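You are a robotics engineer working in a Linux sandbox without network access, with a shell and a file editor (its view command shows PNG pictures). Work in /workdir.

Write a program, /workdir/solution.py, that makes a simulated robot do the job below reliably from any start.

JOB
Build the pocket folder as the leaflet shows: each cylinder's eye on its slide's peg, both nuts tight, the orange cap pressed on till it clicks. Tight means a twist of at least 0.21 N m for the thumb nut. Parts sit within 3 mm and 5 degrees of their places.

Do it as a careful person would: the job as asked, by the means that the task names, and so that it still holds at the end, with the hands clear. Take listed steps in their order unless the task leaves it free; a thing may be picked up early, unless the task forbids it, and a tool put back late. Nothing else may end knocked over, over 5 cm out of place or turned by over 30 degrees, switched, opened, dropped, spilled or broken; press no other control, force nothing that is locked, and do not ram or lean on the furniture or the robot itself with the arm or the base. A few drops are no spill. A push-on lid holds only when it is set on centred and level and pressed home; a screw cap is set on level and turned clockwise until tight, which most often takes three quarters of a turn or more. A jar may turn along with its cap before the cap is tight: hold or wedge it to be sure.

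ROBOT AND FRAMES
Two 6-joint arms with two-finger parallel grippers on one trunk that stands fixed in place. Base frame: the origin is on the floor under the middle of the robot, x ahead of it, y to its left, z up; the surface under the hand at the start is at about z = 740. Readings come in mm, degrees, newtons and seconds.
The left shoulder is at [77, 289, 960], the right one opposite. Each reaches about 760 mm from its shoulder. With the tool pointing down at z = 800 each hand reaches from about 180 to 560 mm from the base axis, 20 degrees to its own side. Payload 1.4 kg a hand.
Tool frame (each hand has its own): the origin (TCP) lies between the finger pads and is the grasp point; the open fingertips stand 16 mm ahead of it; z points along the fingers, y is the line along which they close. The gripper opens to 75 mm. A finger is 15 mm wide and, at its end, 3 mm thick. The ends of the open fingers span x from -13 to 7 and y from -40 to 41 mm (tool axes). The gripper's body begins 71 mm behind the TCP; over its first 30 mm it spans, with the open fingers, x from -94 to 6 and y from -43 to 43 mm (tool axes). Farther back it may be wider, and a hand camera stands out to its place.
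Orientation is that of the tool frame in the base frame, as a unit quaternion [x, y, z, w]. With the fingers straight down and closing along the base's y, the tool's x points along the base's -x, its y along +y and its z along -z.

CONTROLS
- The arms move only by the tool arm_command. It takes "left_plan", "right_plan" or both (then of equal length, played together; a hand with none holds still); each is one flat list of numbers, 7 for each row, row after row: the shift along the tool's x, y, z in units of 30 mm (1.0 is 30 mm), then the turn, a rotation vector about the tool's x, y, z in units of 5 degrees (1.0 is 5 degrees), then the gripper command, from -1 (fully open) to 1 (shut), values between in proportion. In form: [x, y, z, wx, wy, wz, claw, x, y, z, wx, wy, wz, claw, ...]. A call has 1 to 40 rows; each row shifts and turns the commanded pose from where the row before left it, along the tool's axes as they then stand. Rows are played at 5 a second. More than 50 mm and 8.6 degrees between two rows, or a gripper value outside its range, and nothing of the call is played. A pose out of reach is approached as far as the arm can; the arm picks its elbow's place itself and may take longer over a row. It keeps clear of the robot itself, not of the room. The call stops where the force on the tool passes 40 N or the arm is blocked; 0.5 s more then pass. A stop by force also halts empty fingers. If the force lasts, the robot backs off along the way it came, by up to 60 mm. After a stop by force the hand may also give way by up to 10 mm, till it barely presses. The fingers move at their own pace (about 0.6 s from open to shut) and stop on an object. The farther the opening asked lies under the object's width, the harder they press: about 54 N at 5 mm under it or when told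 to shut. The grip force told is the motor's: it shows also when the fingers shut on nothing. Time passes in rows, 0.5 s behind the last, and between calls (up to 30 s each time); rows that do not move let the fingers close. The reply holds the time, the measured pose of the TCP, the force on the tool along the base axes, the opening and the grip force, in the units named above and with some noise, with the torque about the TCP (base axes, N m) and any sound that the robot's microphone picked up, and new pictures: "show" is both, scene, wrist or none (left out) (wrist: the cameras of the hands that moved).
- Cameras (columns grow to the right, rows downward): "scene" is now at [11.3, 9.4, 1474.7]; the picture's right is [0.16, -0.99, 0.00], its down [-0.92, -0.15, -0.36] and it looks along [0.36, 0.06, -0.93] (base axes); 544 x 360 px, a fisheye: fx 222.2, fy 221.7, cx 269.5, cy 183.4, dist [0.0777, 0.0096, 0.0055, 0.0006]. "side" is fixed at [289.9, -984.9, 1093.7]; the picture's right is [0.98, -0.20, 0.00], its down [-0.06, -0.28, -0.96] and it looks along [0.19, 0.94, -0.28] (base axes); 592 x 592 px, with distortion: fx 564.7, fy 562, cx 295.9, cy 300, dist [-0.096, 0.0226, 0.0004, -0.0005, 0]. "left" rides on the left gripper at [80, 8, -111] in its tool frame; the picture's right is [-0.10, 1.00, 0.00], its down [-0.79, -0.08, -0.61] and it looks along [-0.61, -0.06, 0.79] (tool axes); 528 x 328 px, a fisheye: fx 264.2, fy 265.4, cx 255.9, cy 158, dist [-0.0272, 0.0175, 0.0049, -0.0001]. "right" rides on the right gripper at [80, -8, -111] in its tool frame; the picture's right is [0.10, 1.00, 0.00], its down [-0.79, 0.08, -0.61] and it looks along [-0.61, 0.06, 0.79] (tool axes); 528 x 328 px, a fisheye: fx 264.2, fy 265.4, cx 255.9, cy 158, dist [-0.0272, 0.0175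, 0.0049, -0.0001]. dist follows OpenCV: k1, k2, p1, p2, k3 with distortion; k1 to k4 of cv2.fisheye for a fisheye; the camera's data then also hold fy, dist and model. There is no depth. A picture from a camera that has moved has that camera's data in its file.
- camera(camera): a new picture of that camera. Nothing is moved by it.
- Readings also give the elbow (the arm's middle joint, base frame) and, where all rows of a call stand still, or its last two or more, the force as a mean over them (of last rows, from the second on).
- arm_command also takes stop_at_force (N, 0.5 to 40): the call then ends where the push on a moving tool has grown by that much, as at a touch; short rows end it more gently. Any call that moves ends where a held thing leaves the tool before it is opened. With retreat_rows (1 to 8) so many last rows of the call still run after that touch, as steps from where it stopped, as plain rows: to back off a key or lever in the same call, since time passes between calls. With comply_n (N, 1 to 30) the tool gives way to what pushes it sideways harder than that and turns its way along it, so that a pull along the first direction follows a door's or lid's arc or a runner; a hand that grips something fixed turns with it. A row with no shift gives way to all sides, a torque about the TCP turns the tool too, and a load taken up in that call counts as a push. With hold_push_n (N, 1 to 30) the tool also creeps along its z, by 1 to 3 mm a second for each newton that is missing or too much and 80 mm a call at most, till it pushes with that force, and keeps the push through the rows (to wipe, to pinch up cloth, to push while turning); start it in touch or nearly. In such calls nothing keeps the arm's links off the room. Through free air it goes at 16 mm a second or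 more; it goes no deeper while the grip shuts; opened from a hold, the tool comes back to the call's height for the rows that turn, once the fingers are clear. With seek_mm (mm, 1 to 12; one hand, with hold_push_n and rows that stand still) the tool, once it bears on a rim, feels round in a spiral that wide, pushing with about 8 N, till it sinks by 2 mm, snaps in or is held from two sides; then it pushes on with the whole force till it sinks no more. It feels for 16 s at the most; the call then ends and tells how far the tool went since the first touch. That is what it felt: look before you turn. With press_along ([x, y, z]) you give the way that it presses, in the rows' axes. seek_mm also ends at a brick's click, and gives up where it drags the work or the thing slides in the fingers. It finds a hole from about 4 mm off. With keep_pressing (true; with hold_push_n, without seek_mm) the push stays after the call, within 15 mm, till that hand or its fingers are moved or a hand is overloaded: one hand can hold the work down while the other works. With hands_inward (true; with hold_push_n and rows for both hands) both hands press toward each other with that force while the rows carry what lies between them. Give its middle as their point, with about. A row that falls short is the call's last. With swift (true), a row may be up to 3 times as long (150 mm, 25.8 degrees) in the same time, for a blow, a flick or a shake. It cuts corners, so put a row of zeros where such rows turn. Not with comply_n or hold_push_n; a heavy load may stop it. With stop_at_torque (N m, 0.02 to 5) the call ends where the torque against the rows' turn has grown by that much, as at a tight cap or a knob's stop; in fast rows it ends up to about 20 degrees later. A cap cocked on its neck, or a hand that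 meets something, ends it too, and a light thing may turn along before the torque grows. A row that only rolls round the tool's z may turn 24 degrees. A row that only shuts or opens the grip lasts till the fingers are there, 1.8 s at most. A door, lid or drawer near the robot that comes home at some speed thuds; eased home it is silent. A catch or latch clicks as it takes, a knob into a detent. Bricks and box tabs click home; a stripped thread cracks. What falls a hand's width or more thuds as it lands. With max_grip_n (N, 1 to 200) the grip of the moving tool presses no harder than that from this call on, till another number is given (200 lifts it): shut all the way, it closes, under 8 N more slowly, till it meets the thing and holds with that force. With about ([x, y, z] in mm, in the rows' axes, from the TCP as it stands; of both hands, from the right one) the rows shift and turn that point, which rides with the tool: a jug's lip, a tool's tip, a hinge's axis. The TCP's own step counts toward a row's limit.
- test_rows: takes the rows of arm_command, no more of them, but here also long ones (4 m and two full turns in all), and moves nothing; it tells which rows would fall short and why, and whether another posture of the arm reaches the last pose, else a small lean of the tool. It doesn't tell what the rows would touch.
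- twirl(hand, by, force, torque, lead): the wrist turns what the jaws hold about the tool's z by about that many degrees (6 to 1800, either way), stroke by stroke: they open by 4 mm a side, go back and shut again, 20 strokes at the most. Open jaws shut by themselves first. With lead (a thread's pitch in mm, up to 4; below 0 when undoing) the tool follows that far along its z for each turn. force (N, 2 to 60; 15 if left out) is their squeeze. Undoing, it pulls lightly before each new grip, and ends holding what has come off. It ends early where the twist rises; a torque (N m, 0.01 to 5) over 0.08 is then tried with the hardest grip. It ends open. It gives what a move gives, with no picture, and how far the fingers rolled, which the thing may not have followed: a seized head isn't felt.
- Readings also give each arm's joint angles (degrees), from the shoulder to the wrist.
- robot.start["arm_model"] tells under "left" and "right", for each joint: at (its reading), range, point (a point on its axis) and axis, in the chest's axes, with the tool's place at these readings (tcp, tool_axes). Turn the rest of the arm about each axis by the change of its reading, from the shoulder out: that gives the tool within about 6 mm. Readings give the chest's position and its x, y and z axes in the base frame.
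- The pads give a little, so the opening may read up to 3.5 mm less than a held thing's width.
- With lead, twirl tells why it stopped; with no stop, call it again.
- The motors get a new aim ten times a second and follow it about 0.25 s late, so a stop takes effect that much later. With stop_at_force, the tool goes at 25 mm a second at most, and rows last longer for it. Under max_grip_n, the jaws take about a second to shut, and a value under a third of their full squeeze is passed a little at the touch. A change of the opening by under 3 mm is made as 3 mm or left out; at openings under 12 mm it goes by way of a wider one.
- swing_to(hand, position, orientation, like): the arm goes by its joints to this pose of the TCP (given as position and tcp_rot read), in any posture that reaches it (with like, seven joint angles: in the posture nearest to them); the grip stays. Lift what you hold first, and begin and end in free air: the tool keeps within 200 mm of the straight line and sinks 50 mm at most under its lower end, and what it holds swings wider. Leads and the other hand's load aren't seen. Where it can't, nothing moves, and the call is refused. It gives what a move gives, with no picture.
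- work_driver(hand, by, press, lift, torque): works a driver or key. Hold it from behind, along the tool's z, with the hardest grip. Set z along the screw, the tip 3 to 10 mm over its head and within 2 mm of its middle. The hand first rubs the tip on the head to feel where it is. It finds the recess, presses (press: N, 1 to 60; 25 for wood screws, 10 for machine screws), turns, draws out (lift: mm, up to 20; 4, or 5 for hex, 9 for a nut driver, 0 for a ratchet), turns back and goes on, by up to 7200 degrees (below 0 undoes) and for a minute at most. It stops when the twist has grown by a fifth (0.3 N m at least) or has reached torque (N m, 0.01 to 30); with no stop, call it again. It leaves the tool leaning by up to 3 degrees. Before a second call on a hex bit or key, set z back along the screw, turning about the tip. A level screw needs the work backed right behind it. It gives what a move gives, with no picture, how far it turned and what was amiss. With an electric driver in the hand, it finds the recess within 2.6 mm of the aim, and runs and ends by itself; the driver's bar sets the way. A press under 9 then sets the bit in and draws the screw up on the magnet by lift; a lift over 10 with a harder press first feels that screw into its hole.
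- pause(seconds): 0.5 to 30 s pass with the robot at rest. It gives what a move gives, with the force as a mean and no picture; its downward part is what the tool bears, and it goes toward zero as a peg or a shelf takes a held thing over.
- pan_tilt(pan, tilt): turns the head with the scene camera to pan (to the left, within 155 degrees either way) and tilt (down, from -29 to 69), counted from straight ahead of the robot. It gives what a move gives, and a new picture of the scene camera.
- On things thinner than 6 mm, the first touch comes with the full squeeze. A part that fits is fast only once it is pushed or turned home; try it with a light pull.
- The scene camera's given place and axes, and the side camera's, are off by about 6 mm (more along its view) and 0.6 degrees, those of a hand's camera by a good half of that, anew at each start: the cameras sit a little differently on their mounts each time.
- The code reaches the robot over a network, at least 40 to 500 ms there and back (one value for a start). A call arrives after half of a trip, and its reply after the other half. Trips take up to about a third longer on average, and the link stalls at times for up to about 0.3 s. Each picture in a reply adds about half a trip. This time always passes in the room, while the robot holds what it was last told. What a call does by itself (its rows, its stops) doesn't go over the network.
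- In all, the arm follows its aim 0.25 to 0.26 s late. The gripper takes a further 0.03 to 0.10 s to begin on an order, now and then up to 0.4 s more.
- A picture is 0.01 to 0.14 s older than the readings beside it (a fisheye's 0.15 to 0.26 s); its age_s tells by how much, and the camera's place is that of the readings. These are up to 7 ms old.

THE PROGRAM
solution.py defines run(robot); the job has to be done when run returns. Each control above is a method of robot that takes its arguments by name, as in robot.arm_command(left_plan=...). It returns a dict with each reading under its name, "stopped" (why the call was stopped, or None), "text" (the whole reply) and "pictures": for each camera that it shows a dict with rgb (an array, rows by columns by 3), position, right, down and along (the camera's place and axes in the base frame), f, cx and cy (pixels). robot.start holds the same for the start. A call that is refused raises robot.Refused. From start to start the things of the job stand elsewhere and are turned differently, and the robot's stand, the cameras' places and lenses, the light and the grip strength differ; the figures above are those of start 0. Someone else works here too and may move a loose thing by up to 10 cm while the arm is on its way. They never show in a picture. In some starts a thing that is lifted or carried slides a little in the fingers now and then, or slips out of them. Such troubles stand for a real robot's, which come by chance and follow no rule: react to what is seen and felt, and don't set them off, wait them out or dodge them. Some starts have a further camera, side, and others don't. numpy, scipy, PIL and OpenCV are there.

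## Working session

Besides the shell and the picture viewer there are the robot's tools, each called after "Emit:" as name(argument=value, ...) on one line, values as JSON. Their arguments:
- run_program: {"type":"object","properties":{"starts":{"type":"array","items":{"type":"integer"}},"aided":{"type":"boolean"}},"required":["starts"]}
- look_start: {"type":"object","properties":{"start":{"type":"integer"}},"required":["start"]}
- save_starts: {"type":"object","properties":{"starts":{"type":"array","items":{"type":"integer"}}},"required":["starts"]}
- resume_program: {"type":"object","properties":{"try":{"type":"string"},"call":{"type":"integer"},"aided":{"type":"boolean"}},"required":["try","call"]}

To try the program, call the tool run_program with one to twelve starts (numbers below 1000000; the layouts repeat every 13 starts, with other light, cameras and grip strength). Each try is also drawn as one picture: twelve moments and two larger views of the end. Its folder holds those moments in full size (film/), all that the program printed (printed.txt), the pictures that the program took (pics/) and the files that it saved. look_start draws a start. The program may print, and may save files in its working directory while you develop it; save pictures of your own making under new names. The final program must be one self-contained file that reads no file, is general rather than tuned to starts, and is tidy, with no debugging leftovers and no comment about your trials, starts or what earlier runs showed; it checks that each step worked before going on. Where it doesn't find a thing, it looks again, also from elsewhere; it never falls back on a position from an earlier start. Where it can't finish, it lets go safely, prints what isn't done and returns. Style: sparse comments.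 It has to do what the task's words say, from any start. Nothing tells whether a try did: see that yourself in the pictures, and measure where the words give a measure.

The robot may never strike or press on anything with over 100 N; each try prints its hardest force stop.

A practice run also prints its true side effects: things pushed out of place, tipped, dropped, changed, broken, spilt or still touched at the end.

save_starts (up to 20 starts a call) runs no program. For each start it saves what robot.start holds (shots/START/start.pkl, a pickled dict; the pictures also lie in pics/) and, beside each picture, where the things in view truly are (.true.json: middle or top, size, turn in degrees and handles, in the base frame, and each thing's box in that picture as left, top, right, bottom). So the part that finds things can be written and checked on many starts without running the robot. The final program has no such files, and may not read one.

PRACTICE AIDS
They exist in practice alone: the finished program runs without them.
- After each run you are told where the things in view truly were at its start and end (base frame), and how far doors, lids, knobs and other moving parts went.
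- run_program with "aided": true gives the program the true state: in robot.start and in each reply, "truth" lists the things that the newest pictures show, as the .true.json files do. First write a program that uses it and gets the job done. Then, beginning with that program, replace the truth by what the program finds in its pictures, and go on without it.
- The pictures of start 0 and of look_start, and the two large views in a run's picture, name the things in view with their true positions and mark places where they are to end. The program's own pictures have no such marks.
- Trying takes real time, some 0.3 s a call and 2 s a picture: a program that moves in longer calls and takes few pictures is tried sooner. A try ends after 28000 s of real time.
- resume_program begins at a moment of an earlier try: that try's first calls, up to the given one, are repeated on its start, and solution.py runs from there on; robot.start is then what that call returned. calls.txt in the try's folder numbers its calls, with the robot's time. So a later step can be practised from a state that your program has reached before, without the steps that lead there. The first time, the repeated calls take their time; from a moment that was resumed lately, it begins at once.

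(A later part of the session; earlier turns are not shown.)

```bash
cd /workdir; cat src/e_arm.py src/f_plan.py
```

```text
# ---------------------------------------------------------------- arms

WEIGHT = {"template": 3.2, "long slide": 1.5, "short slide": 1.2, "cylinder": 0.8, "sleeve": 0, "bar": 1.4, "nut": 0, "cap": 0}
PAD = np.array([2.0, 0, 11])


class Arm:
    """One arm: its readings, a filter for where it truly is, and moves that allow for friction."""

    # Filter state: joint offsets, sag, backlash, local joint error, base error, tool error, local shift.
    SPREAD = np.r_[[2.5] * 6, 0, 0.1, 0.15, 0.7, 0.7, 0, [0.3] * 6, [0.2] * 6,
                   12, 12, 10, 0.5, 0.5, 0, 0.7, 0.7, 0.7, 0.3, 0.3, 0.3, [0.5] * 3]
    LOCAL = np.r_[18:24, 36:39]
    # Friction holds a joint while its aim lies within BAND of it. WAY is the direction in which it arrives.
    BAND = np.array([0.4, 1.6, 0.85, 0.9, 0.75, 0.6])
    WAY = np.array([1, 1, 1, -1, 1, 1])
    BACK_OFF = np.array([0.7, 2.0, 1.0, 1.5, 1.4, 1.4])
    SHOULDER = np.eye(6)[1]
    STIFFNESS = np.radians([80, 80, 80, 10, 10, 10])

    def __init__(self, robot, name):
        self.robot, self.name, self.side = robot, name, SIDE[name]
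        self.x, self.cov = np.zeros(39), sigmas(*self.SPREAD)
        self.slack, self.bias = np.zeros(6), np.array([0, -0.3, -0.2, 0, 0, 0])
        self.q, self.grip, self.mount, self.held, self.synced, self.clicked = None, -1.0, None, None, False, False
        self.read(robot.start)
        self.aim = self.q

    def read(self, reply):
        self.reply = reply
        self.reading = shift(*reply[self.name + "_position"])
        self.reading[:3, :3] = Rotation.from_quat(reply[self.name + "_tcp_rot"]).as_matrix()
        self.opening, self.torque = reply[self.name + "_grip_width"], reply[self.name + "_ft_torque"]
        self.clicked |= bool(re.search(r"heard:.*(snap|click)", reply.get("text", "")))
        q = np.delete(reply[self.name + "_joint angles"], 2)
        errors = untwist(inv(self.reading) @ forward(self.side, q + np.vstack([np.zeros(6), np.eye(6) * 0.01])))
        errors /= [0.08, 0.08, 0.08, 0.04, 0.04, 0.04]
        J = (errors[1:] - errors[0]).T / 0.01
        q = q - np.linalg.solve(J.T @ J + np.eye(6) / 0.035 ** 2, J.T @ errors[0])
        if self.q is not None:
            keep = np.ones(39)
            keep[self.LOCAL] = np.exp(-(norm(q - self.q) + 0.1) / 40)
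            self.x = self.x * keep
            self.cov = self.cov * np.outer(keep, keep) + np.diag((1 - keep ** 2) * self.SPREAD ** 2)
        self.q = q

    def load(self, q, own=1.0, push=0.0):
        """Torques of the arm's own weight and of the held part, less those of a downward push, in N m."""
        shoulder, elbow, fourth, wrist, tool = links(self.side, q)
        at = [T[..., :3, 3] for T in (shoulder, elbow, fourth, wrist)] + [(tool @ [-44, 0, -96, 1])[..., :3]]
        weights = [(14.7, (at[0] + at[1]) / 2), (9.8, (at[1] + at[2]) / 2), (4.4, at[2]), (3.9, at[3]), (6.9, at[4])]
        weights = [(own * w, c) for w, c in weights]
        weights.append(((WEIGHT[self.held.kind] if self.held else 0) - push, (tool @ np.r_[PAD, 1])[..., :3]))
        axes = [shoulder[..., :3, 1]] * 3 + [wrist[..., :3, 0] * self.side, tool[..., :3, 2] * -self.side]
        torques = np.zeros(np.shape(q))
        for j, (axis, pivot, first) in enumerate(zip(axes, at[:4] + [wrist[..., :3, 3]], (0, 1, 3, 4, 5))):
            torques[..., j + 1] = sum(w * (np.cross(c - pivot, -UP) * axis).sum(-1) for w, c in weights[first:]) / 1000
        return torques

    def idle(self, q, push=0.0):
        """The aim that leaves the joints in the middle of their friction while the tool pushes down."""
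        return q + self.bias - self.load(q, 0, push) / self.STIFFNESS

    def errors(self, q, slack, x):
        base = shift(60, 300 * self.side, 960)
        joints = x[..., :6] + x[..., 6:12] * self.load(q) + x[..., 12:18] * slack + x[..., 18:24]
        return joints, shift(*x[..., 36:].T) @ base @ twist(x[..., 24:30]) @ inv(base), twist(x[..., 30:36])

    def place_of(self, q, slack, x=None):
        joints, base, tool = self.errors(q, slack, self.x if x is None else x)
        return base @ forward(self.side, q + joints) @ tool

    @property
    def pose(self):
        return self.place_of(self.q, self.slack)

    def joints_for(self, T, slack=0):
        _, base, tool = self.errors(self.q, slack, self.x)
        q = true = inverse(self.side, inv(base) @ T @ inv(tool))
        for _ in range(2):
            q = true - self.errors(q, slack, self.x)[0]
        return q

    def camera_slopes(self):
        cameras = self.place_of(self.q, self.slack, self.x + np.vstack([np.zeros(39), np.eye(39) * 0.01])) @ self.mount
        return cameras[0], untwist(inv(cameras[0]) @ cameras[1:]).T / 0.01

    def learn(self, camera, camera_cov):
        """Takes over what a picture told about the camera's place."""
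        for final in False, False, True:
            guess, H = self.camera_slopes()
            gain = self.cov @ H.T @ inv(H @ self.cov @ H.T + 1e-8 * np.eye(6))
            self.x = self.x + gain @ untwist(inv(guess) @ camera)
            if final:
                self.cov = self.cov - gain @ (H @ self.cov @ H.T - camera_cov) @ gain.T
                self.cov = (self.cov + self.cov.T) / 2

    def swing(self, T):
        """Goes by the joints to a pose, which also makes the commanded pose known."""
        aim = self.joints_for(T)
        goal = forward(self.side, aim)
        before = self.q
        self.call("swing_to", hand=self.name, position=goal[:3, 3].tolist(), like=np.insert(aim, 2, 0).tolist(),
                  orientation=Rotation.from_matrix(goal[:3, :3]).as_quat().tolist())
        self.aim, self.slack, self.synced = aim, np.clip((self.q - before) / 2, -1, 1), True

    def call(self, control, **options):
        try:
            self.read(getattr(self.robot, control)(**options))
        except self.robot.Refused as refusal:
            raise Trouble("the %s arm refused a move (%s)" % (self.name, refusal))
        return self.reply

    def play(self, aims, pace=1.0, still=1, **options):
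        """Commands the joints along straight pieces through the given aims."""
        path = [self.aim]
        for aim in np.clip(aims, LOW + [1, 1, 3, 1, 1, 1], HIGH - 1):
            step = untwist(inv(forward(self.side, path[-1])) @ forward(self.side, aim))
            count = max(norm(step[:3]) / 32, norm(step[3:]) / 6, np.abs(aim - path[-1]).max() / 8) / pace
            path += list(np.linspace(path[-1], aim, int(count) + 2)[1:])
        path = np.array(path + [path[-1]] * still)
        poses = forward(self.side, path)
        steps = untwist(inv(poses[:-1]) @ poses[1:]) / [30, 30, 30, 5, 5, 5]
        rows = np.c_[steps, np.full(len(steps), self.grip)]
        model = self.q
        for aim in path:
            moved = np.clip(0, aim - self.idle(model) - self.BAND, aim - self.idle(model) + self.BAND)
            model, self.slack = model + moved, np.clip(self.slack + moved * 3, -1, 1)
        for first in range(0, len(rows), 40):
            reply = self.call("arm_command", **{self.name + "_plan": rows[first:first + 40].ravel().tolist()}, **options)
            if reply["stopped"] or any(float(mm) > 3 for mm in re.findall(r"short by ([\d.]+) mm", reply["text"])):
                self.aim, self.synced = self.q, False
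                raise Trouble("the %s arm fell short: %s" % (self.name, reply["stopped"] or "out of reach"))
        self.aim = path[-1]

    def reachable(self, T):
        q = self.joints_for(T, self.WAY)
        if (q < LOW + [1, 1, 6, 1, 1, 1]).any() or (q > HIGH - 1).any():
            raise Trouble("a pose is out of the %s arm's reach" % self.name)
        return q

    def aims(self, path, push=0.0):
        """The aims that draw the joints along a path against their friction."""
        pull, last, aims = np.clip(self.aim - self.idle(self.q, push), -self.BAND, self.BAND), self.q, []
        for q in path:
            moving = np.abs(q - last) > 0.2
            pull, last = np.where(moving, self.BAND * np.sign(q - last), pull), np.where(moving, q, last)
            aims.append(self.idle(q, push) + pull)
        return aims

    def move(self, T, via=()):
        self.play(self.aims(list(via) + [self.reachable(T)]), still=2)

    def line(self, start, T):
        count = int(norm(T[:3, 3] - start[:3, 3]) / 6) + 1
        poses = start @ twist(untwist(inv(start) @ T) * np.arange(1, count + 1)[:, None] / count)
        return self.reachable(poses) + self.joints_for(start, self.slack) - self.joints_for(start, self.WAY)

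    def glide(self, T, **options):
        """Goes to a pose with the tool in a straight line."""
        self.play(self.aims(self.line(self.pose, T)), 0.5, **options)

    def rise(self, height):
        try:
            path = self.line(self.pose, shift(z=height) @ self.pose)
        except Trouble:
            path = [self.raised(self.q, height)]
        self.play(self.aims(path), 0.5)

    def raised(self, q, height):
        """The joints after a turn of the shoulder alone that lifts the tool by so much."""
        z = forward(self.side, np.array([q, q - self.SHOULDER]))[:, 2, 3]
        return q - self.SHOULDER * height / (z[1] - z[0])

    def arrive(self, q, gain):
        """Backs every joint off and comes down on q, so that friction and backlash repeat."""
        aim, back = self.idle(q) + self.WAY * self.BAND, self.WAY * self.BACK_OFF
        start = aim - back - 2 * self.WAY * self.BAND
        ramp = [np.where(self.SHOULDER, *shares) for shares in ((1, 0.7), (0.65, 0.25), (0.3, 0), (0, 0))]
        self.play([np.where(self.SHOULDER, start, self.aim), start, start] + [aim - back * share for share in ramp], 1.4)
        self.bias = self.bias + gain * np.clip(q - self.q, -1.5, 1.5)

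    def hover(self, T):
        for attempt in range(3):
            self.arrive(self.reachable(T), 0.5 if attempt else 0.9)
            if norm((self.pose - T)[:2, 3]) < 2:
                return

    def landing(self, T):
        """The joints at which a turn of the shoulder alone brings the tool to the height of the pose."""
        return self.raised(self.q, (T - self.pose)[2, 3])

    def landing_miss(self, T, points):
        return norm((carry(self.place_of(self.landing(T), self.slack), points) - carry(T, points))[:, :2], axis=1).max()

    def poise(self, T, height, points, tolerance):
        """Hovers so that the shoulder alone will land the points (tool frame) where the pose has them."""
        for attempt in range(12):
            self.arrive(self.raised(self.reachable(T), height), 0.5 if attempt else 0.9)
            dbg('    poise', round(self.landing_miss(T, points), 2), self.raised(self.reachable(T), height) - self.q)  #D
            if self.landing_miss(T, points) < tolerance * (1 + attempt / 8):
                return

    def dip(self, depth):
        """Lowers the tool by the shoulder alone; tells whether it got so far."""
        goal, z = self.raised(self.q, -depth), self.pose[2, 3] - depth
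        for extra in 0, 0.3, 0.6:
            self.play([self.idle(goal) + self.BAND * [0.4, 1, 0.6, 0.3, 0.4, 0.4] + extra * self.SHOULDER], 0.2)
            if self.pose[2, 3] < z + 1.5:
                return True
        return False

    def press(self, force):
        """Bears straight down on what the tool touches."""
        self.play([self.idle(self.q, force) + self.BAND * [0, 1, 0.6, 0, 0, 0]], 0.3)

    def wiggle(self, force, size):
        """Bears down while the wrist strains to each side in turn."""
        phase = np.linspace(0, 4 * np.pi, 13)
        sway = np.c_[np.zeros((13, 3)), np.sin(phase), np.cos(phase), np.sin(1.5 * phase) / 2] * size
        aim = self.idle(self.q, force) + self.BAND * [0, 1, 0.6, 0, 0, 0]
        self.play(list(aim + sway) + [aim])

    def relax(self):
        self.play([self.idle(self.q)])

    def open(self, opening):
        self.grip = float(np.clip(1 - opening / 37.5, -1, 1))
        self.play([self.aim], still=1)

    def shut(self, force=200):
        self.grip = 1.0
        self.play([self.aim], still=2, max_grip_n=force)

    def let_go(self, opening):
        self.relax()
        self.open(opening)
        self.rise(40)

    def picture(self):
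        """A picture with the hand masked out, and the doubt about the camera's place."""
        view = View(self.robot.camera(camera=self.name)["pictures"][self.name])
        if self.mount is None:
            fingers = Thing("fingers", self.reading, finger_outline(self.opening))
            fit(view, sigmas(2, 2, 4.5, 0.3, 0.3, 0.3), [fingers], {})
            self.mount = inv(self.reading) @ view.pose
        view.pose, H = self.camera_slopes()
        hand = Thing("hand", self.pose, hand_shape(self.side, self.opening + 1))
        view.free &= ~grown(view.silhouette(hand, ("finger", "body")), 2)
        return view, H @ self.cov @ H.T

    def faces(self, thing):
        to = thing.middle - (self.pose @ [80, 0, -111, 1])[:3]
        return norm(to) < 480 and unit(to) @ self.pose[:3, :3] @ [-0.61, 0, 0.79] > 0.45

    def slip_doubt(self, scale):
        """How far the held thing may have moved between the pads, in its own frame."""
        change = frame_change(inv(self.hold) @ shift(*PAD))
        return change @ sigmas(scale, 0.4, scale, 0.6, 1.5 * scale, 0.6) @ change.T


# ---------------------------------------------------------------- grasps and routes

ALL_ROUND = tuple(range(0, 360, 10))
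# Where to pinch: x, y, height of the fingertips' lowest corner, headings, width, cost.
SITES = {
    "template": [(0, y, 6, (90, 270), 15, abs(y + 5) / 15) for y in (-20, -5, 10)],
    "slide": [(x, 0, 7.5, (0, 180), 21.5, abs(x) / 15) for x in (-4, 6)] + [(5.25, 0, 5.5, (90, 270), 42.3, 0)],
    "cylinder": [(x, 0, z, (0, 180), 29.6, abs(x - 16) / 20 + z / 30) for x in (6, 16, 26) for z in (8, 16)]
    + [(16.55, -y * k, 5, (90 * k,), 39.7, y / 2) for y in (13, 15) for k in (1, -1)],
    "sleeve": [(0, 0, z, ALL_ROUND, 18, z / 30) for z in (7, 13)],
    "bar": [(x, 0, 2, (0, 180), 23.8, abs(x) / 15) for x in (-30, -15, 0, 15, 30)],
    "nut": [(0, 0, z, ALL_ROUND, 27.2, z / 30) for z in (3.5, 7)],
    "cap": [(0, 0, z, ALL_ROUND, 19.6, z / 30) for z in (7, 13)],
}
# Where a fingertip can bear on a part to drag it, the best place first.
TOPS = {
    "template": [(0, 0, 20), (0, -25, 20), (0, 25, 20)],
    "slide": [(-2, 0, 13.3), (-9, 0, 13.3), (4, 0, 13.3), (SLIDE_PEG, 0, 24.2)],
    "cylinder": [(21, 0, 25.5), (27, 0, 25.5), (16, 9, 25.5), (16, -9, 25.5)],
    "sleeve": [(0, 0, 21.4)],
    "bar": [(0, 0, 9.4), (30, 0, 9.4), (-30, 0, 9.4)],
    "nut": [(0, 0, 14.75)],
    "cap": [(0, 0, 22)],
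}
LEANS = np.arange(-15, 56, 5.0)
SPOTS = np.array([planar(x, y, TABLE, yaw) for x in range(270, 600, 35) for y in range(-480, 481, 40) for yaw in range(0, 360, 20)])


def robot_body():
    s = Shape(20.0)
    s.box(-100, 162, -600, 600, 700, 850, sharp=False)
    for y in 300, -300:
        s.tube((60, y, 850), (60, y, 1010), 72)
    return Thing("robot", np.eye(4), s.finish())


BODY = robot_body()


def outward(arm, place):
    return (place - [60, 300 * arm.side, 0]) * [1, 1, 0]


def pinch(x, y, low, heading, lean):
    drop = 5 * np.cos(np.radians(lean)) + 5 * np.abs(np.sin(np.radians(lean)))
    return shift(x, y, low + drop) @ pointing(heading, lean) @ shift(*-PAD)


@cache
def grasps(kind):
    """Tool poses in the part's frame, with their widths and costs."""
    rows = np.array([(x, y, low, heading, lean, width, cost + (lean / 30) ** 2)
                     for x, y, low, headings, width, cost in SITES[kind.split()[-1]] for heading in headings for lean in LEANS])
    part = [Thing(kind, np.eye(4))]
    rows = rows[[all(clearance(Thing("hand", pinch(*row[:5]), hand_shape(1.0, row[5] + gap)), part, 4.0) > 2 for gap in (14, 26)) for row in rows]]
    return pinch(*rows.T[:5]), rows[:, 5], rows[:, 6]


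def strain(q, elbow):
    """The cost of a posture; infinite where the joints have no room left to correct."""
    room = np.minimum(q - LOW, np.minimum(HIGH, [180, 180, 156, 180, 180, 180]) - q)
    cost = (np.maximum(1 - room / 25, 0) ** 2).sum(-1) * 2 + (np.maximum(60 - q[..., 2], 0) / 12) ** 2
    return np.where((room.min(-1) < 6) | (q[..., 2] < elbow), np.inf, cost)


def reach_cost(arm, poses, rise, elbow=30):
    return np.maximum(strain(arm.joints_for(poses), elbow), strain(arm.joints_for(shift(z=rise) @ poses), elbow))


def hand_room(arm, pose, opening, obstacles, rises=(0,), floor=1.0):
    hand = Thing("hand", pose, hand_shape(arm.side, opening))
    if carry(pose, hand.shape.cloud)[:, 2].min() < TABLE + floor:
        return 0.0
    return min(clearance(hand.at(shift(z=rise) @ pose), obstacles + [BODY]) for rise in rises)


def room_cost(arm, pose, opening, obstacles, least, floor=1.0):
    room = hand_room(arm, pose, opening, obstacles, (0, 12, 25), floor)
    return np.inf if room < least else 4 / room


def cheapest(costs, extra):
    """The index with the least sum of a known cost and one that is dear to work out."""
    best = np.inf, None
    for i in np.argsort(costs, axis=None):
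        if costs.flat[i] >= best[0]:
            break
        index = np.unravel_index(i, costs.shape)
        best = min(best, (costs.flat[i] + extra(*index), index), key=lambda pair: pair[0])
    return best


def free_spot(part, scene, hands):
    """The cost and pose of a clear place for the part where each (arm, grasp, width) can hold it."""
    costs = sum(reach_cost(arm, SPOTS @ grasp, 30) for arm, grasp, _ in hands) + norm(SPOTS[:, :3, 3] - part.pose[:3, 3], axis=1) / 300

    def room(k):
        if clearance(part.at(SPOTS[k]), scene + [BODY], 25.0) < 22:
            return np.inf
        return sum(room_cost(arm, SPOTS[k] @ grasp, width + 14, scene, 6, -2) for arm, grasp, width in hands)

    cost, best = cheapest(costs, room)
    return cost, best and SPOTS[best]


def plan_drag(arms, part, scene):
    """An arm, a pose with its shut fingertips on the part, and a free shift toward that arm."""
    arm = min(arms, key=lambda arm: norm(outward(arm, part.middle)))
    out = outward(arm, part.middle)
    tops = carry(part.pose, np.array(TOPS[part.kind.split()[-1]], float)) + unit(out) * (4 if part.kind in ROUND else 1)
    tips = {0: (7, 0, 16), 90: (2, 2.8, 16), -90: (2, -2.8, 16)}
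    touches = [(shift(*top) @ pointing(bearing(out) + aside, lean, roll) @ shift(*-np.array(tip)), k + (lean / 25) ** 2 + abs(aside) / 10)
               for k, top in enumerate(tops) for aside in (0, 15, -15) for lean in range(15, 76, 5) for roll, tip in tips.items()]
    poses, costs = map(np.array, zip(*touches))
    drags = np.array([(turn(2, angle) @ np.r_[-length * unit(out), 1])[:3] for angle in range(-75, 76, 15) for length in (25, 45, 70, 95)])
    gains = norm(out) - norm(out + drags, axis=1)
    least = min(6, clearance(part, scene) - 1)
    ways = [[shift(*drag * share) for share in np.linspace(1, 0, int(norm(drag) / 12), endpoint=False)] for drag in drags]
    free = np.array([all(clearance(part.at(step @ part.pose), scene + [BODY]) > least for step in way) for way in ways])
    drag_costs = np.where(free & (gains > 8), 400 / np.maximum(gains, 1) + norm(drags, axis=1) / 25, np.inf)
    touch_costs = np.array([cost + room_cost(arm, T, 0, scene + [part.at(shift(z=-5) @ part.pose)], 3, 8) if cost < np.inf else cost
                            for T, cost in zip(poses, costs + reach_cost(arm, poses, 30, 20) / 2)])
    _, best = cheapest(touch_costs[:, None] + drag_costs, lambda i, k: max(room_cost(arm, step @ poses[i], 0, scene, 3) for step in ways[k]))
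    if not best:
        raise Trouble("the %s is out of reach" % part.kind)
    return arm, poses[best[0]], drags[best[1]]


def route(arm, goal, obstacles, opening=None):
    """Joint waypoints to the goal, raised at the shoulder as far as the hand and its load need."""
    start, end = arm.q, arm.joints_for(goal)
    hand = Thing("hand", None, hand_shape(arm.side, max(arm.opening, opening or 0)))
    loads = [(hand, np.eye(4))] + ([(arm.held, arm.hold)] if arm.held else [])

    def room(q):
        T = arm.place_of(q, 0)
        bodies = [t.at(T @ offset) for t, offset in loads]
        return min(min(clearance(b, obstacles + [BODY], 20.0), carry(b.pose, b.shape.cloud)[:, 2].min() - TABLE) for b in bodies)

    rooms = room(start), room(end)
    for lift, fold in (0, 0), (3, 0), (6, 0), (10, 0), (15, 0), (22, 0), (25, 15), (35, 30):
        change = np.array([0, -lift, fold, 0, 0, 0])
        path = [start, start + change, end + change, end] if lift else [start, end]
        samples = np.vstack([np.linspace(a, b, int(np.abs(b - a).max() / 2) + 2) for a, b in zip(path, path[1:])])
        places = arm.place_of(samples, 0)[:, :3, 3]
        needs = np.minimum(19, np.minimum(rooms[0] + norm(places - places[0], axis=1) / 8, rooms[1] + norm(places - places[-1], axis=1) / 8) - 3)
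        if all(room(q) > need for q, need in zip(samples, needs)):
            return path[1:-1]
    raise Trouble("no free way for the %s arm" % arm.name)
```

```bash
cd /workdir; sed -n 1,300p src/g_job.py
```

```text
# ---------------------------------------------------------------- the job

SLIDE_SEATS = [post @ shift(CYLINDER_EYE - CYLINDER_HOLE - SLIDE_PEG) for post in POSTS]
# The leaflet's steps: the seats on the plate, the height over them at which a part meets its pins, and where on the part.
STEPS = {
    "template": ([planar(-41.7, 0, 0, -90)], 8.3, [(38, -46), (-38, -46)]),
    "long slide": (SLIDE_SEATS[:2], 5.6, [(-8, 0), (24, 0)]),
    "short slide": (SLIDE_SEATS[2:], 5.6, [(-8, 0), (24, 0)]),
    "cylinder": ([post @ shift(-CYLINDER_HOLE) for post in POSTS], 19.4, [(CYLINDER_HOLE, 0), (CYLINDER_EYE, 0)]),
    "sleeve": ([shift(x, y) for x, y in STUDS], STUD_TOP, [(0, 0)]),
    "bar": ([planar(STUDS[0][0], 0, 21.4, 90)], STUD_TOP - 21.4, [(98, 0), (-98, 0)]),
    "nut": ([shift(x, y, 32) for x, y in STUDS], STUD_TOP - 32, [(0, 0)]),
    "cap": ([shift(*KNOB)], 9.5, [(0, 0)]),
}
NUT_OPENING, THREAD = 44, 6.0
# Where to aim, in turn, when a part that looks lined up stands on its pin.
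SEARCH = [(0, 0), (0, 0)] + [(r * np.cos(a), r * np.sin(a)) for r, a in zip(np.linspace(0.7, 1.8, 10), np.arange(10) * 2.4)]
# Views over the table: azimuth and distance from the shoulder, height, lean, roll.
SURVEY = [(-30, 400, 900, 0, 0), (-45, 430, 880, 10, 40), (-12, 450, 880, 10, -35), (-45, 220, 950, -5, 0),
          (25, 220, 950, -5, 0), (0, 430, 890, 5, 0), (30, 430, 890, 5, 0)]
FAR_SURVEY = [(azimuth, 560, 850, 25, 0) for azimuth in (-30, -10, 10, 30)]


def polar(arm, azimuth, distance, z, lean, roll):
    return planar(60, 300 * arm.side, z, arm.side * azimuth) @ shift(distance) @ pointing(0, lean, arm.side * roll)


def home(arm):
    return polar(arm, 40, 310, 950, 0, 0)


def variants(kind, pose):
    return pose @ turn(2, np.arange(0, 360, 10 if kind in ROUND else 180 if kind == "bar" else 360))


class Job:
    def __init__(self, robot):
        self.robot = robot
        self.arms = [Arm(robot, name) for name in SIDE]
        self.plate, self.leaflet, self.parts, self.busy, self.last_seen = None, None, [], None, {}
        self.todo = {kind: list(step[0]) for kind, step in STEPS.items()}

    def scene(self, but=None):
        return [t for t in [self.plate, self.leaflet] + self.parts if t and t is not but]

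    def loose(self, kind=None):
        return [p for p in self.parts if p.seat is None and kind in (None, p.kind)]

    def forget(self, part):
        if part in self.parts:
            dbg(' gone', part.kind, part.middle)  #D
            self.parts.remove(part)
            self.last_seen[part.kind] = part.middle

    # ------------------------------------------------------------ seeing

    def look(self, arm, doubts=None):
        """Takes a picture, corrects the arm's place and the doubted things, and tells which of them showed."""
        view, camera_doubt = arm.picture()
        doubts = dict(doubts or {})
        if arm.held:
            arm.held.pose = arm.pose @ arm.hold
            doubts.setdefault(arm.held, arm.slip_doubt(1.5))
        guess, before = view.pose, {t: t.pose for t in doubts}
        view.support = {}
        for widen in 1, 1, 9:
            view.pose = guess
            for thing, pose in before.items():
                thing.pose = pose
            cov, support = fit(view, camera_doubt * widen, [self.plate], doubts, self.scene(), arm.held)
            view.support.update(support)
            bad = [t for t, (share, weight) in support.items() if share < 0.5 and weight > (60 if t is self.plate else 0)]
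            if not bad:
                break
            if self.plate not in bad:
                doubts = {t: doubt for t, doubt in doubts.items() if t not in bad}
        if self.plate not in bad:
            arm.learn(view.pose, cov[:6, :6])
        view.shown = [t for t in doubts if t not in bad and view.support[t][1] > 10 and self.plate not in bad]
        for thing, pose in before.items():
            if thing not in view.shown:
                thing.pose = arm.pose @ arm.hold if thing is arm.held else pose
        if arm.held:
            arm.hold = inv(arm.pose) @ arm.held.pose
        logview(self, arm, view, guess, before)  #D
        return view

    def scan(self, arm):
        """Brings the loose parts in view up to date: refines them, forgets those that are gone and adds new ones."""
        near = [p for p in self.loose() if p is not arm.held and arm.faces(p)]
        view = self.look(arm, {p: flat_doubt(p, 6, 5) for p in near})
        sure = [p for p in view.shown if p.quality > 0.5 and view.support[p][0] > 0.65]
        for part in near:
            share, weight = view.support[part]
            if part not in sure and share < 0.65 and weight > 20 and view.share(part) > 0.6:
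                part.quality *= 0.5 if share > 0.5 else 0
        known = [t for t in self.scene(self.plate) if t in sure or t not in self.loose() or t is arm.held]
        for new in spot(view, self.plate, known):
            rivals = [p for p in self.parts if clearance(new, [p], 3.0) < 1]
            if all(p.seat is None and p.quality < new.quality for p in rivals):
                dbg(' new', new.kind, new.middle, round(new.quality, 2), [(p.kind, round(p.quality, 2)) for p in rivals])  #D
                self.parts = [p for p in self.parts if p not in rivals] + [new]
        for part in self.loose():
            if part.quality <= 0.2:
                self.forget(part)
        return view

    def find_fixture(self):
        for arm in self.arms:
            arm.swing(home(arm))
        for pan, tilt_down in (0, 58), (0, 48), (20, 55), (-20, 55), (0, 66):
            view = View(self.robot.pan_tilt(pan=pan, tilt=tilt_down)["pictures"]["scene"])
            self.plate = find_plate(view)
            self.leaflet = self.plate and find_leaflet(view, self.plate)
            if self.leaflet:
                return
        if not self.plate:
            raise Trouble("the base plate was not found")

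    def missing(self, kinds):
        return [kind for kind in kinds if sum(p.quality > 0.35 for p in self.loose(kind)) < len(self.todo[kind])]

    def survey(self, views, turn_by=0, wanted=None):
        """Scans the table with each hand's camera; with kinds wanted, only till none of them is missing."""
        for arm in sorted(self.arms, key=lambda arm: arm is not self.busy):
            for azimuth, *rest in views:
                if wanted and not self.missing(wanted):
                    return
                T = polar(arm, azimuth + turn_by, *rest)
                if hand_room(arm, T, 75, self.scene()) >= 12:
                    self.go(arm, T, 75)
                    self.scan(arm)

    def look_at(self, place, turn_by):
        """Scans a place from above."""
        arm = min(self.arms, key=lambda arm: norm(outward(arm, place)) - 100 * (arm is self.busy))
        out = outward(arm, place)
        poses = np.array([shift(*(place - unit(out) * short)[:2], TABLE + 100) @ pointing(bearing(out) + turn_by, lean)
                          for short in range(30, 240, 30) for lean in (0, 10, 20, 30)])
        costs = reach_cost(arm, poses, 0) + tilt(poses @ FLIP) / 10 + norm(poses[:, :3, 3] - place, axis=1) / 30
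        _, best = cheapest(costs, lambda i: room_cost(arm, poses[i], 75, self.scene(), 12))
        if best:
            self.go(arm, poses[best], 75)
            self.scan(arm)

    def search(self, kind):
        """Looks for a part where one was last seen, and then all over the table."""
        place = self.last_seen.pop(kind, None)
        for turn_by in (0, 60, -60) if place is not None else ():
            if self.missing([kind]):
                self.look_at(place, turn_by)
        if not self.loose(kind):
            self.survey(SURVEY + FAR_SURVEY, np.random.uniform(-10, 10), [kind])
        if not self.loose(kind):
            raise Trouble("no %s was found" % kind)

    # ------------------------------------------------------------ moving

    def go(self, arm, T, opening=None):
        """Takes the hand through free air to a pose, after sending the other arm home."""
        if self.busy not in (None, arm):
            self.go(self.busy, home(self.busy))
        self.busy = arm
        if not arm.synced:
            arm.swing(arm.place_of(arm.raised(arm.q, 15), 0))
        via = route(arm, T, self.scene(arm.held), opening)
        if opening is not None and opening > arm.opening + 2:
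            arm.move(T, via)
            arm.open(opening)
        else:
            arm.grip = arm.grip if opening is None else 1 - opening / 37.5
            arm.move(T, via)

    def choices(self, part, poses, rise, gap, least, elbow):
        """For each arm, the cost of each grasp at each of the part's poses, and a test for room round the hand."""
        G, widths, costs = grasps(part.kind)
        scene, rooms = self.scene(part), {}

        def room(arm, pose, i):
            key = arm.name, (pose @ G[i]).round(2).tobytes()
            if key not in rooms:
                rooms[key] = room_cost(arm, pose @ G[i], widths[i] + gap, scene, least)
            return rooms[key]

        strains = np.array([reach_cost(arm, poses[:, None] @ G, rise, elbow) for arm in self.arms])
        return costs / 2 + strains, lambda a, k, i: room(self.arms[a], poses[k], i)

    def plan(self, part, goals):
        """Cost, arm, grasp, width and goal of the best carry to one of the goals, else to a free spot to grasp anew from."""
        G, widths, _ = grasps(part.kind)
        picks, pick_room = self.choices(part, part.pose[None], 30, 14, 3, 28)
        places, place_room = self.choices(part, goals, STEPS[part.kind][1] + 10, 8, 1.5, 38)
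        change = np.array([0.0 if arm is self.busy else 0.3 for arm in self.arms])[:, None, None]

        def hand(a, k, i):
            return self.arms[a], G[i], widths[i]

        cost, best = cheapest(picks + places + change, lambda a, k, i: pick_room(a, 0, i) + place_room(a, k, i))
        options = [(cost, hand(*best), goals[best[1]], True)] if best else []
        if cost > 15:
            (pick_cost, first), (place_cost, last) = cheapest(picks, pick_room), cheapest(places, place_room)
            if first and last:
                cost, goal = free_spot(part, self.scene(part), [hand(*first), hand(*last)])
                if goal is None:
                    cost, goal = free_spot(part.at(shift(330, 0, TABLE)), self.scene(part), [hand(*first)])
                options.append((pick_cost + place_cost + cost + 6, hand(*first), goal, False))
        return min(options + [(np.inf, None, None, False)], key=lambda option: option[0])

    def drag_nearer(self, part):
        """Draws a part that no grasp reaches toward the robot under the shut fingertips."""
        arm, T, drag = plan_drag(self.arms, part, self.scene(part))
        dbg('DRAG', part.kind, part.middle, arm.name, tilt(T @ FLIP).round(), arm.joints_for(T).round(), drag)  #D
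        planned, touch = part.pose, inv(part.pose) @ T
        self.go(arm, shift(z=35) @ T, 0)
        if not self.still_there(arm, part, planned):
            return
        for attempt in range(4):
            arm.poise(part.pose @ touch, 12, PAD[None], 1.0)
            if part not in self.look(arm, {part: flat_doubt(part, 2.5, 3)}).shown:
                return arm.rise(25)
            dbg(' over', round(arm.landing_miss(part.pose @ touch, PAD[None]), 1), untwist(inv(part.pose @ touch) @ arm.pose), truth(arm.reply, part.kind))  #D
            if arm.landing_miss(part.pose @ touch, PAD[None]) < 1.8:
                break
        force = 2.5 + 1.5 * WEIGHT[part.kind]
        arm.dip((arm.pose - part.pose @ touch)[2, 3] + 1)
        arm.press(force)
        self.look(arm, {part: flat_doubt(part, 2.5, 3)})  #D
        dbg(' pressed', untwist(inv(part.pose @ touch) @ arm.pose), arm.reply[arm.name + '_contact_force'], truth(arm.reply, part.kind))  #D
        arm.play(arm.aims(arm.line(arm.pose, shift(*drag) @ arm.pose), force), 0.5)
        part.pose = shift(*drag) @ part.pose
        self.look(arm)  #D
        dbg(' dragged', untwist(inv(part.pose @ touch) @ arm.pose), arm.reply[arm.name + '_contact_force'], truth(arm.reply, part.kind))  #D
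        arm.rise(40)
        self.scan(arm)

    def still_there(self, arm, part, planned):
        """Tells whether a close look finds the part about where it was planned for."""
        if part not in self.scan(arm).shown:
            part.quality *= 0.6
            return False
        return part in self.parts and np.abs(untwist(inv(planned) @ part.pose)).max() < 14

    def pick(self, arm, part, grasp, width):
        """Takes the part up; False if it is no longer where it was seen."""
        scene = self.scene(part)
        opening = next((width + gap for gap in (26, 20) if hand_room(arm, part.pose @ grasp, width + gap, scene) > 6), width + 14)
        self.go(arm, shift(z=45) @ part.pose @ grasp, opening)
        if not self.still_there(arm, part, part.pose) or hand_room(arm, part.pose @ grasp, opening, self.scene(part), (0, 15)) < 1.5:
            return False
        for attempt in range(4):
            arm.hover(shift(z=22) @ part.pose @ grasp)
            arm.glide(shift(z=1) @ part.pose @ grasp)
            if part not in self.look(arm, {part: flat_doubt(part, 2.5, 3)}).shown:
                arm.rise(45)
                return False
            miss = untwist(inv(part.pose @ grasp) @ arm.pose)
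            height = (arm.pose - part.pose @ grasp)[2, 3]
            dbg(' down', miss, height)  #D
            if np.abs(miss[:2]).max() < 3.5 + attempt and height > -2 - attempt:
                if height > 1.5:
                    arm.dip(height - 0.5)
                break
            arm.rise(25)
        arm.shut()
        part.pose = shift(*arm.pose[:3, 1] * (inv(arm.pose) @ part.pose @ grasp)[1, 3] * [-1, -1, 0]) @ part.pose
        self.look(arm, {part: flat_doubt(part, 2, 2)})
        dbg(' shut', arm.opening, untwist(inv(part.pose @ grasp) @ arm.pose))  #D
        if abs(arm.opening - width + 1.5) > 3.5:
            arm.let_go(opening)
            return False
        arm.held, arm.hold, arm.width = part, inv(arm.pose) @ part.pose, width
        arm.rise(30)
        return True

    def check_hold(self, arm):
        """Finds the part between the fingers, where it may have slid."""
        if arm.opening > arm.width - 6:
            for scale in 0.5, 3, 9:
                before = arm.hold
                view = self.look(arm, {arm.held: arm.slip_doubt(scale)})
                if arm.held in view.shown and np.abs(untwist(inv(before) @ arm.hold)).max() < 2 * scale:
                    return
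        raise Trouble("the %s slipped in the fingers" % arm.held.kind)

    def release(self, arm):
        part = arm.held
        part.pose, arm.held = arm.pose @ arm.hold, None
        scene = self.scene(part)
        arm.let_go(next((arm.width + gap for gap in (22, 15) if hand_room(arm, arm.pose, arm.width + gap, scene, (0, 15)) > 3), arm.width + 9))

    def put_down(self, arm, pose):
        part = arm.held
        self.go(arm, shift(z=35) @ pose @ inv(arm.hold))
        self.look(arm, {part: arm.slip_doubt(4)})
        arm.hover(shift(z=15) @ pose @ inv(arm.hold))
        arm.glide(shift(z=-6) @ pose @ inv(arm.hold))
        self.release(arm)
        part.pose = planar(*part.pose[:2, 3], pose[2, 3], bearing(part.pose[:3, 0]))

    def recover(self):
```

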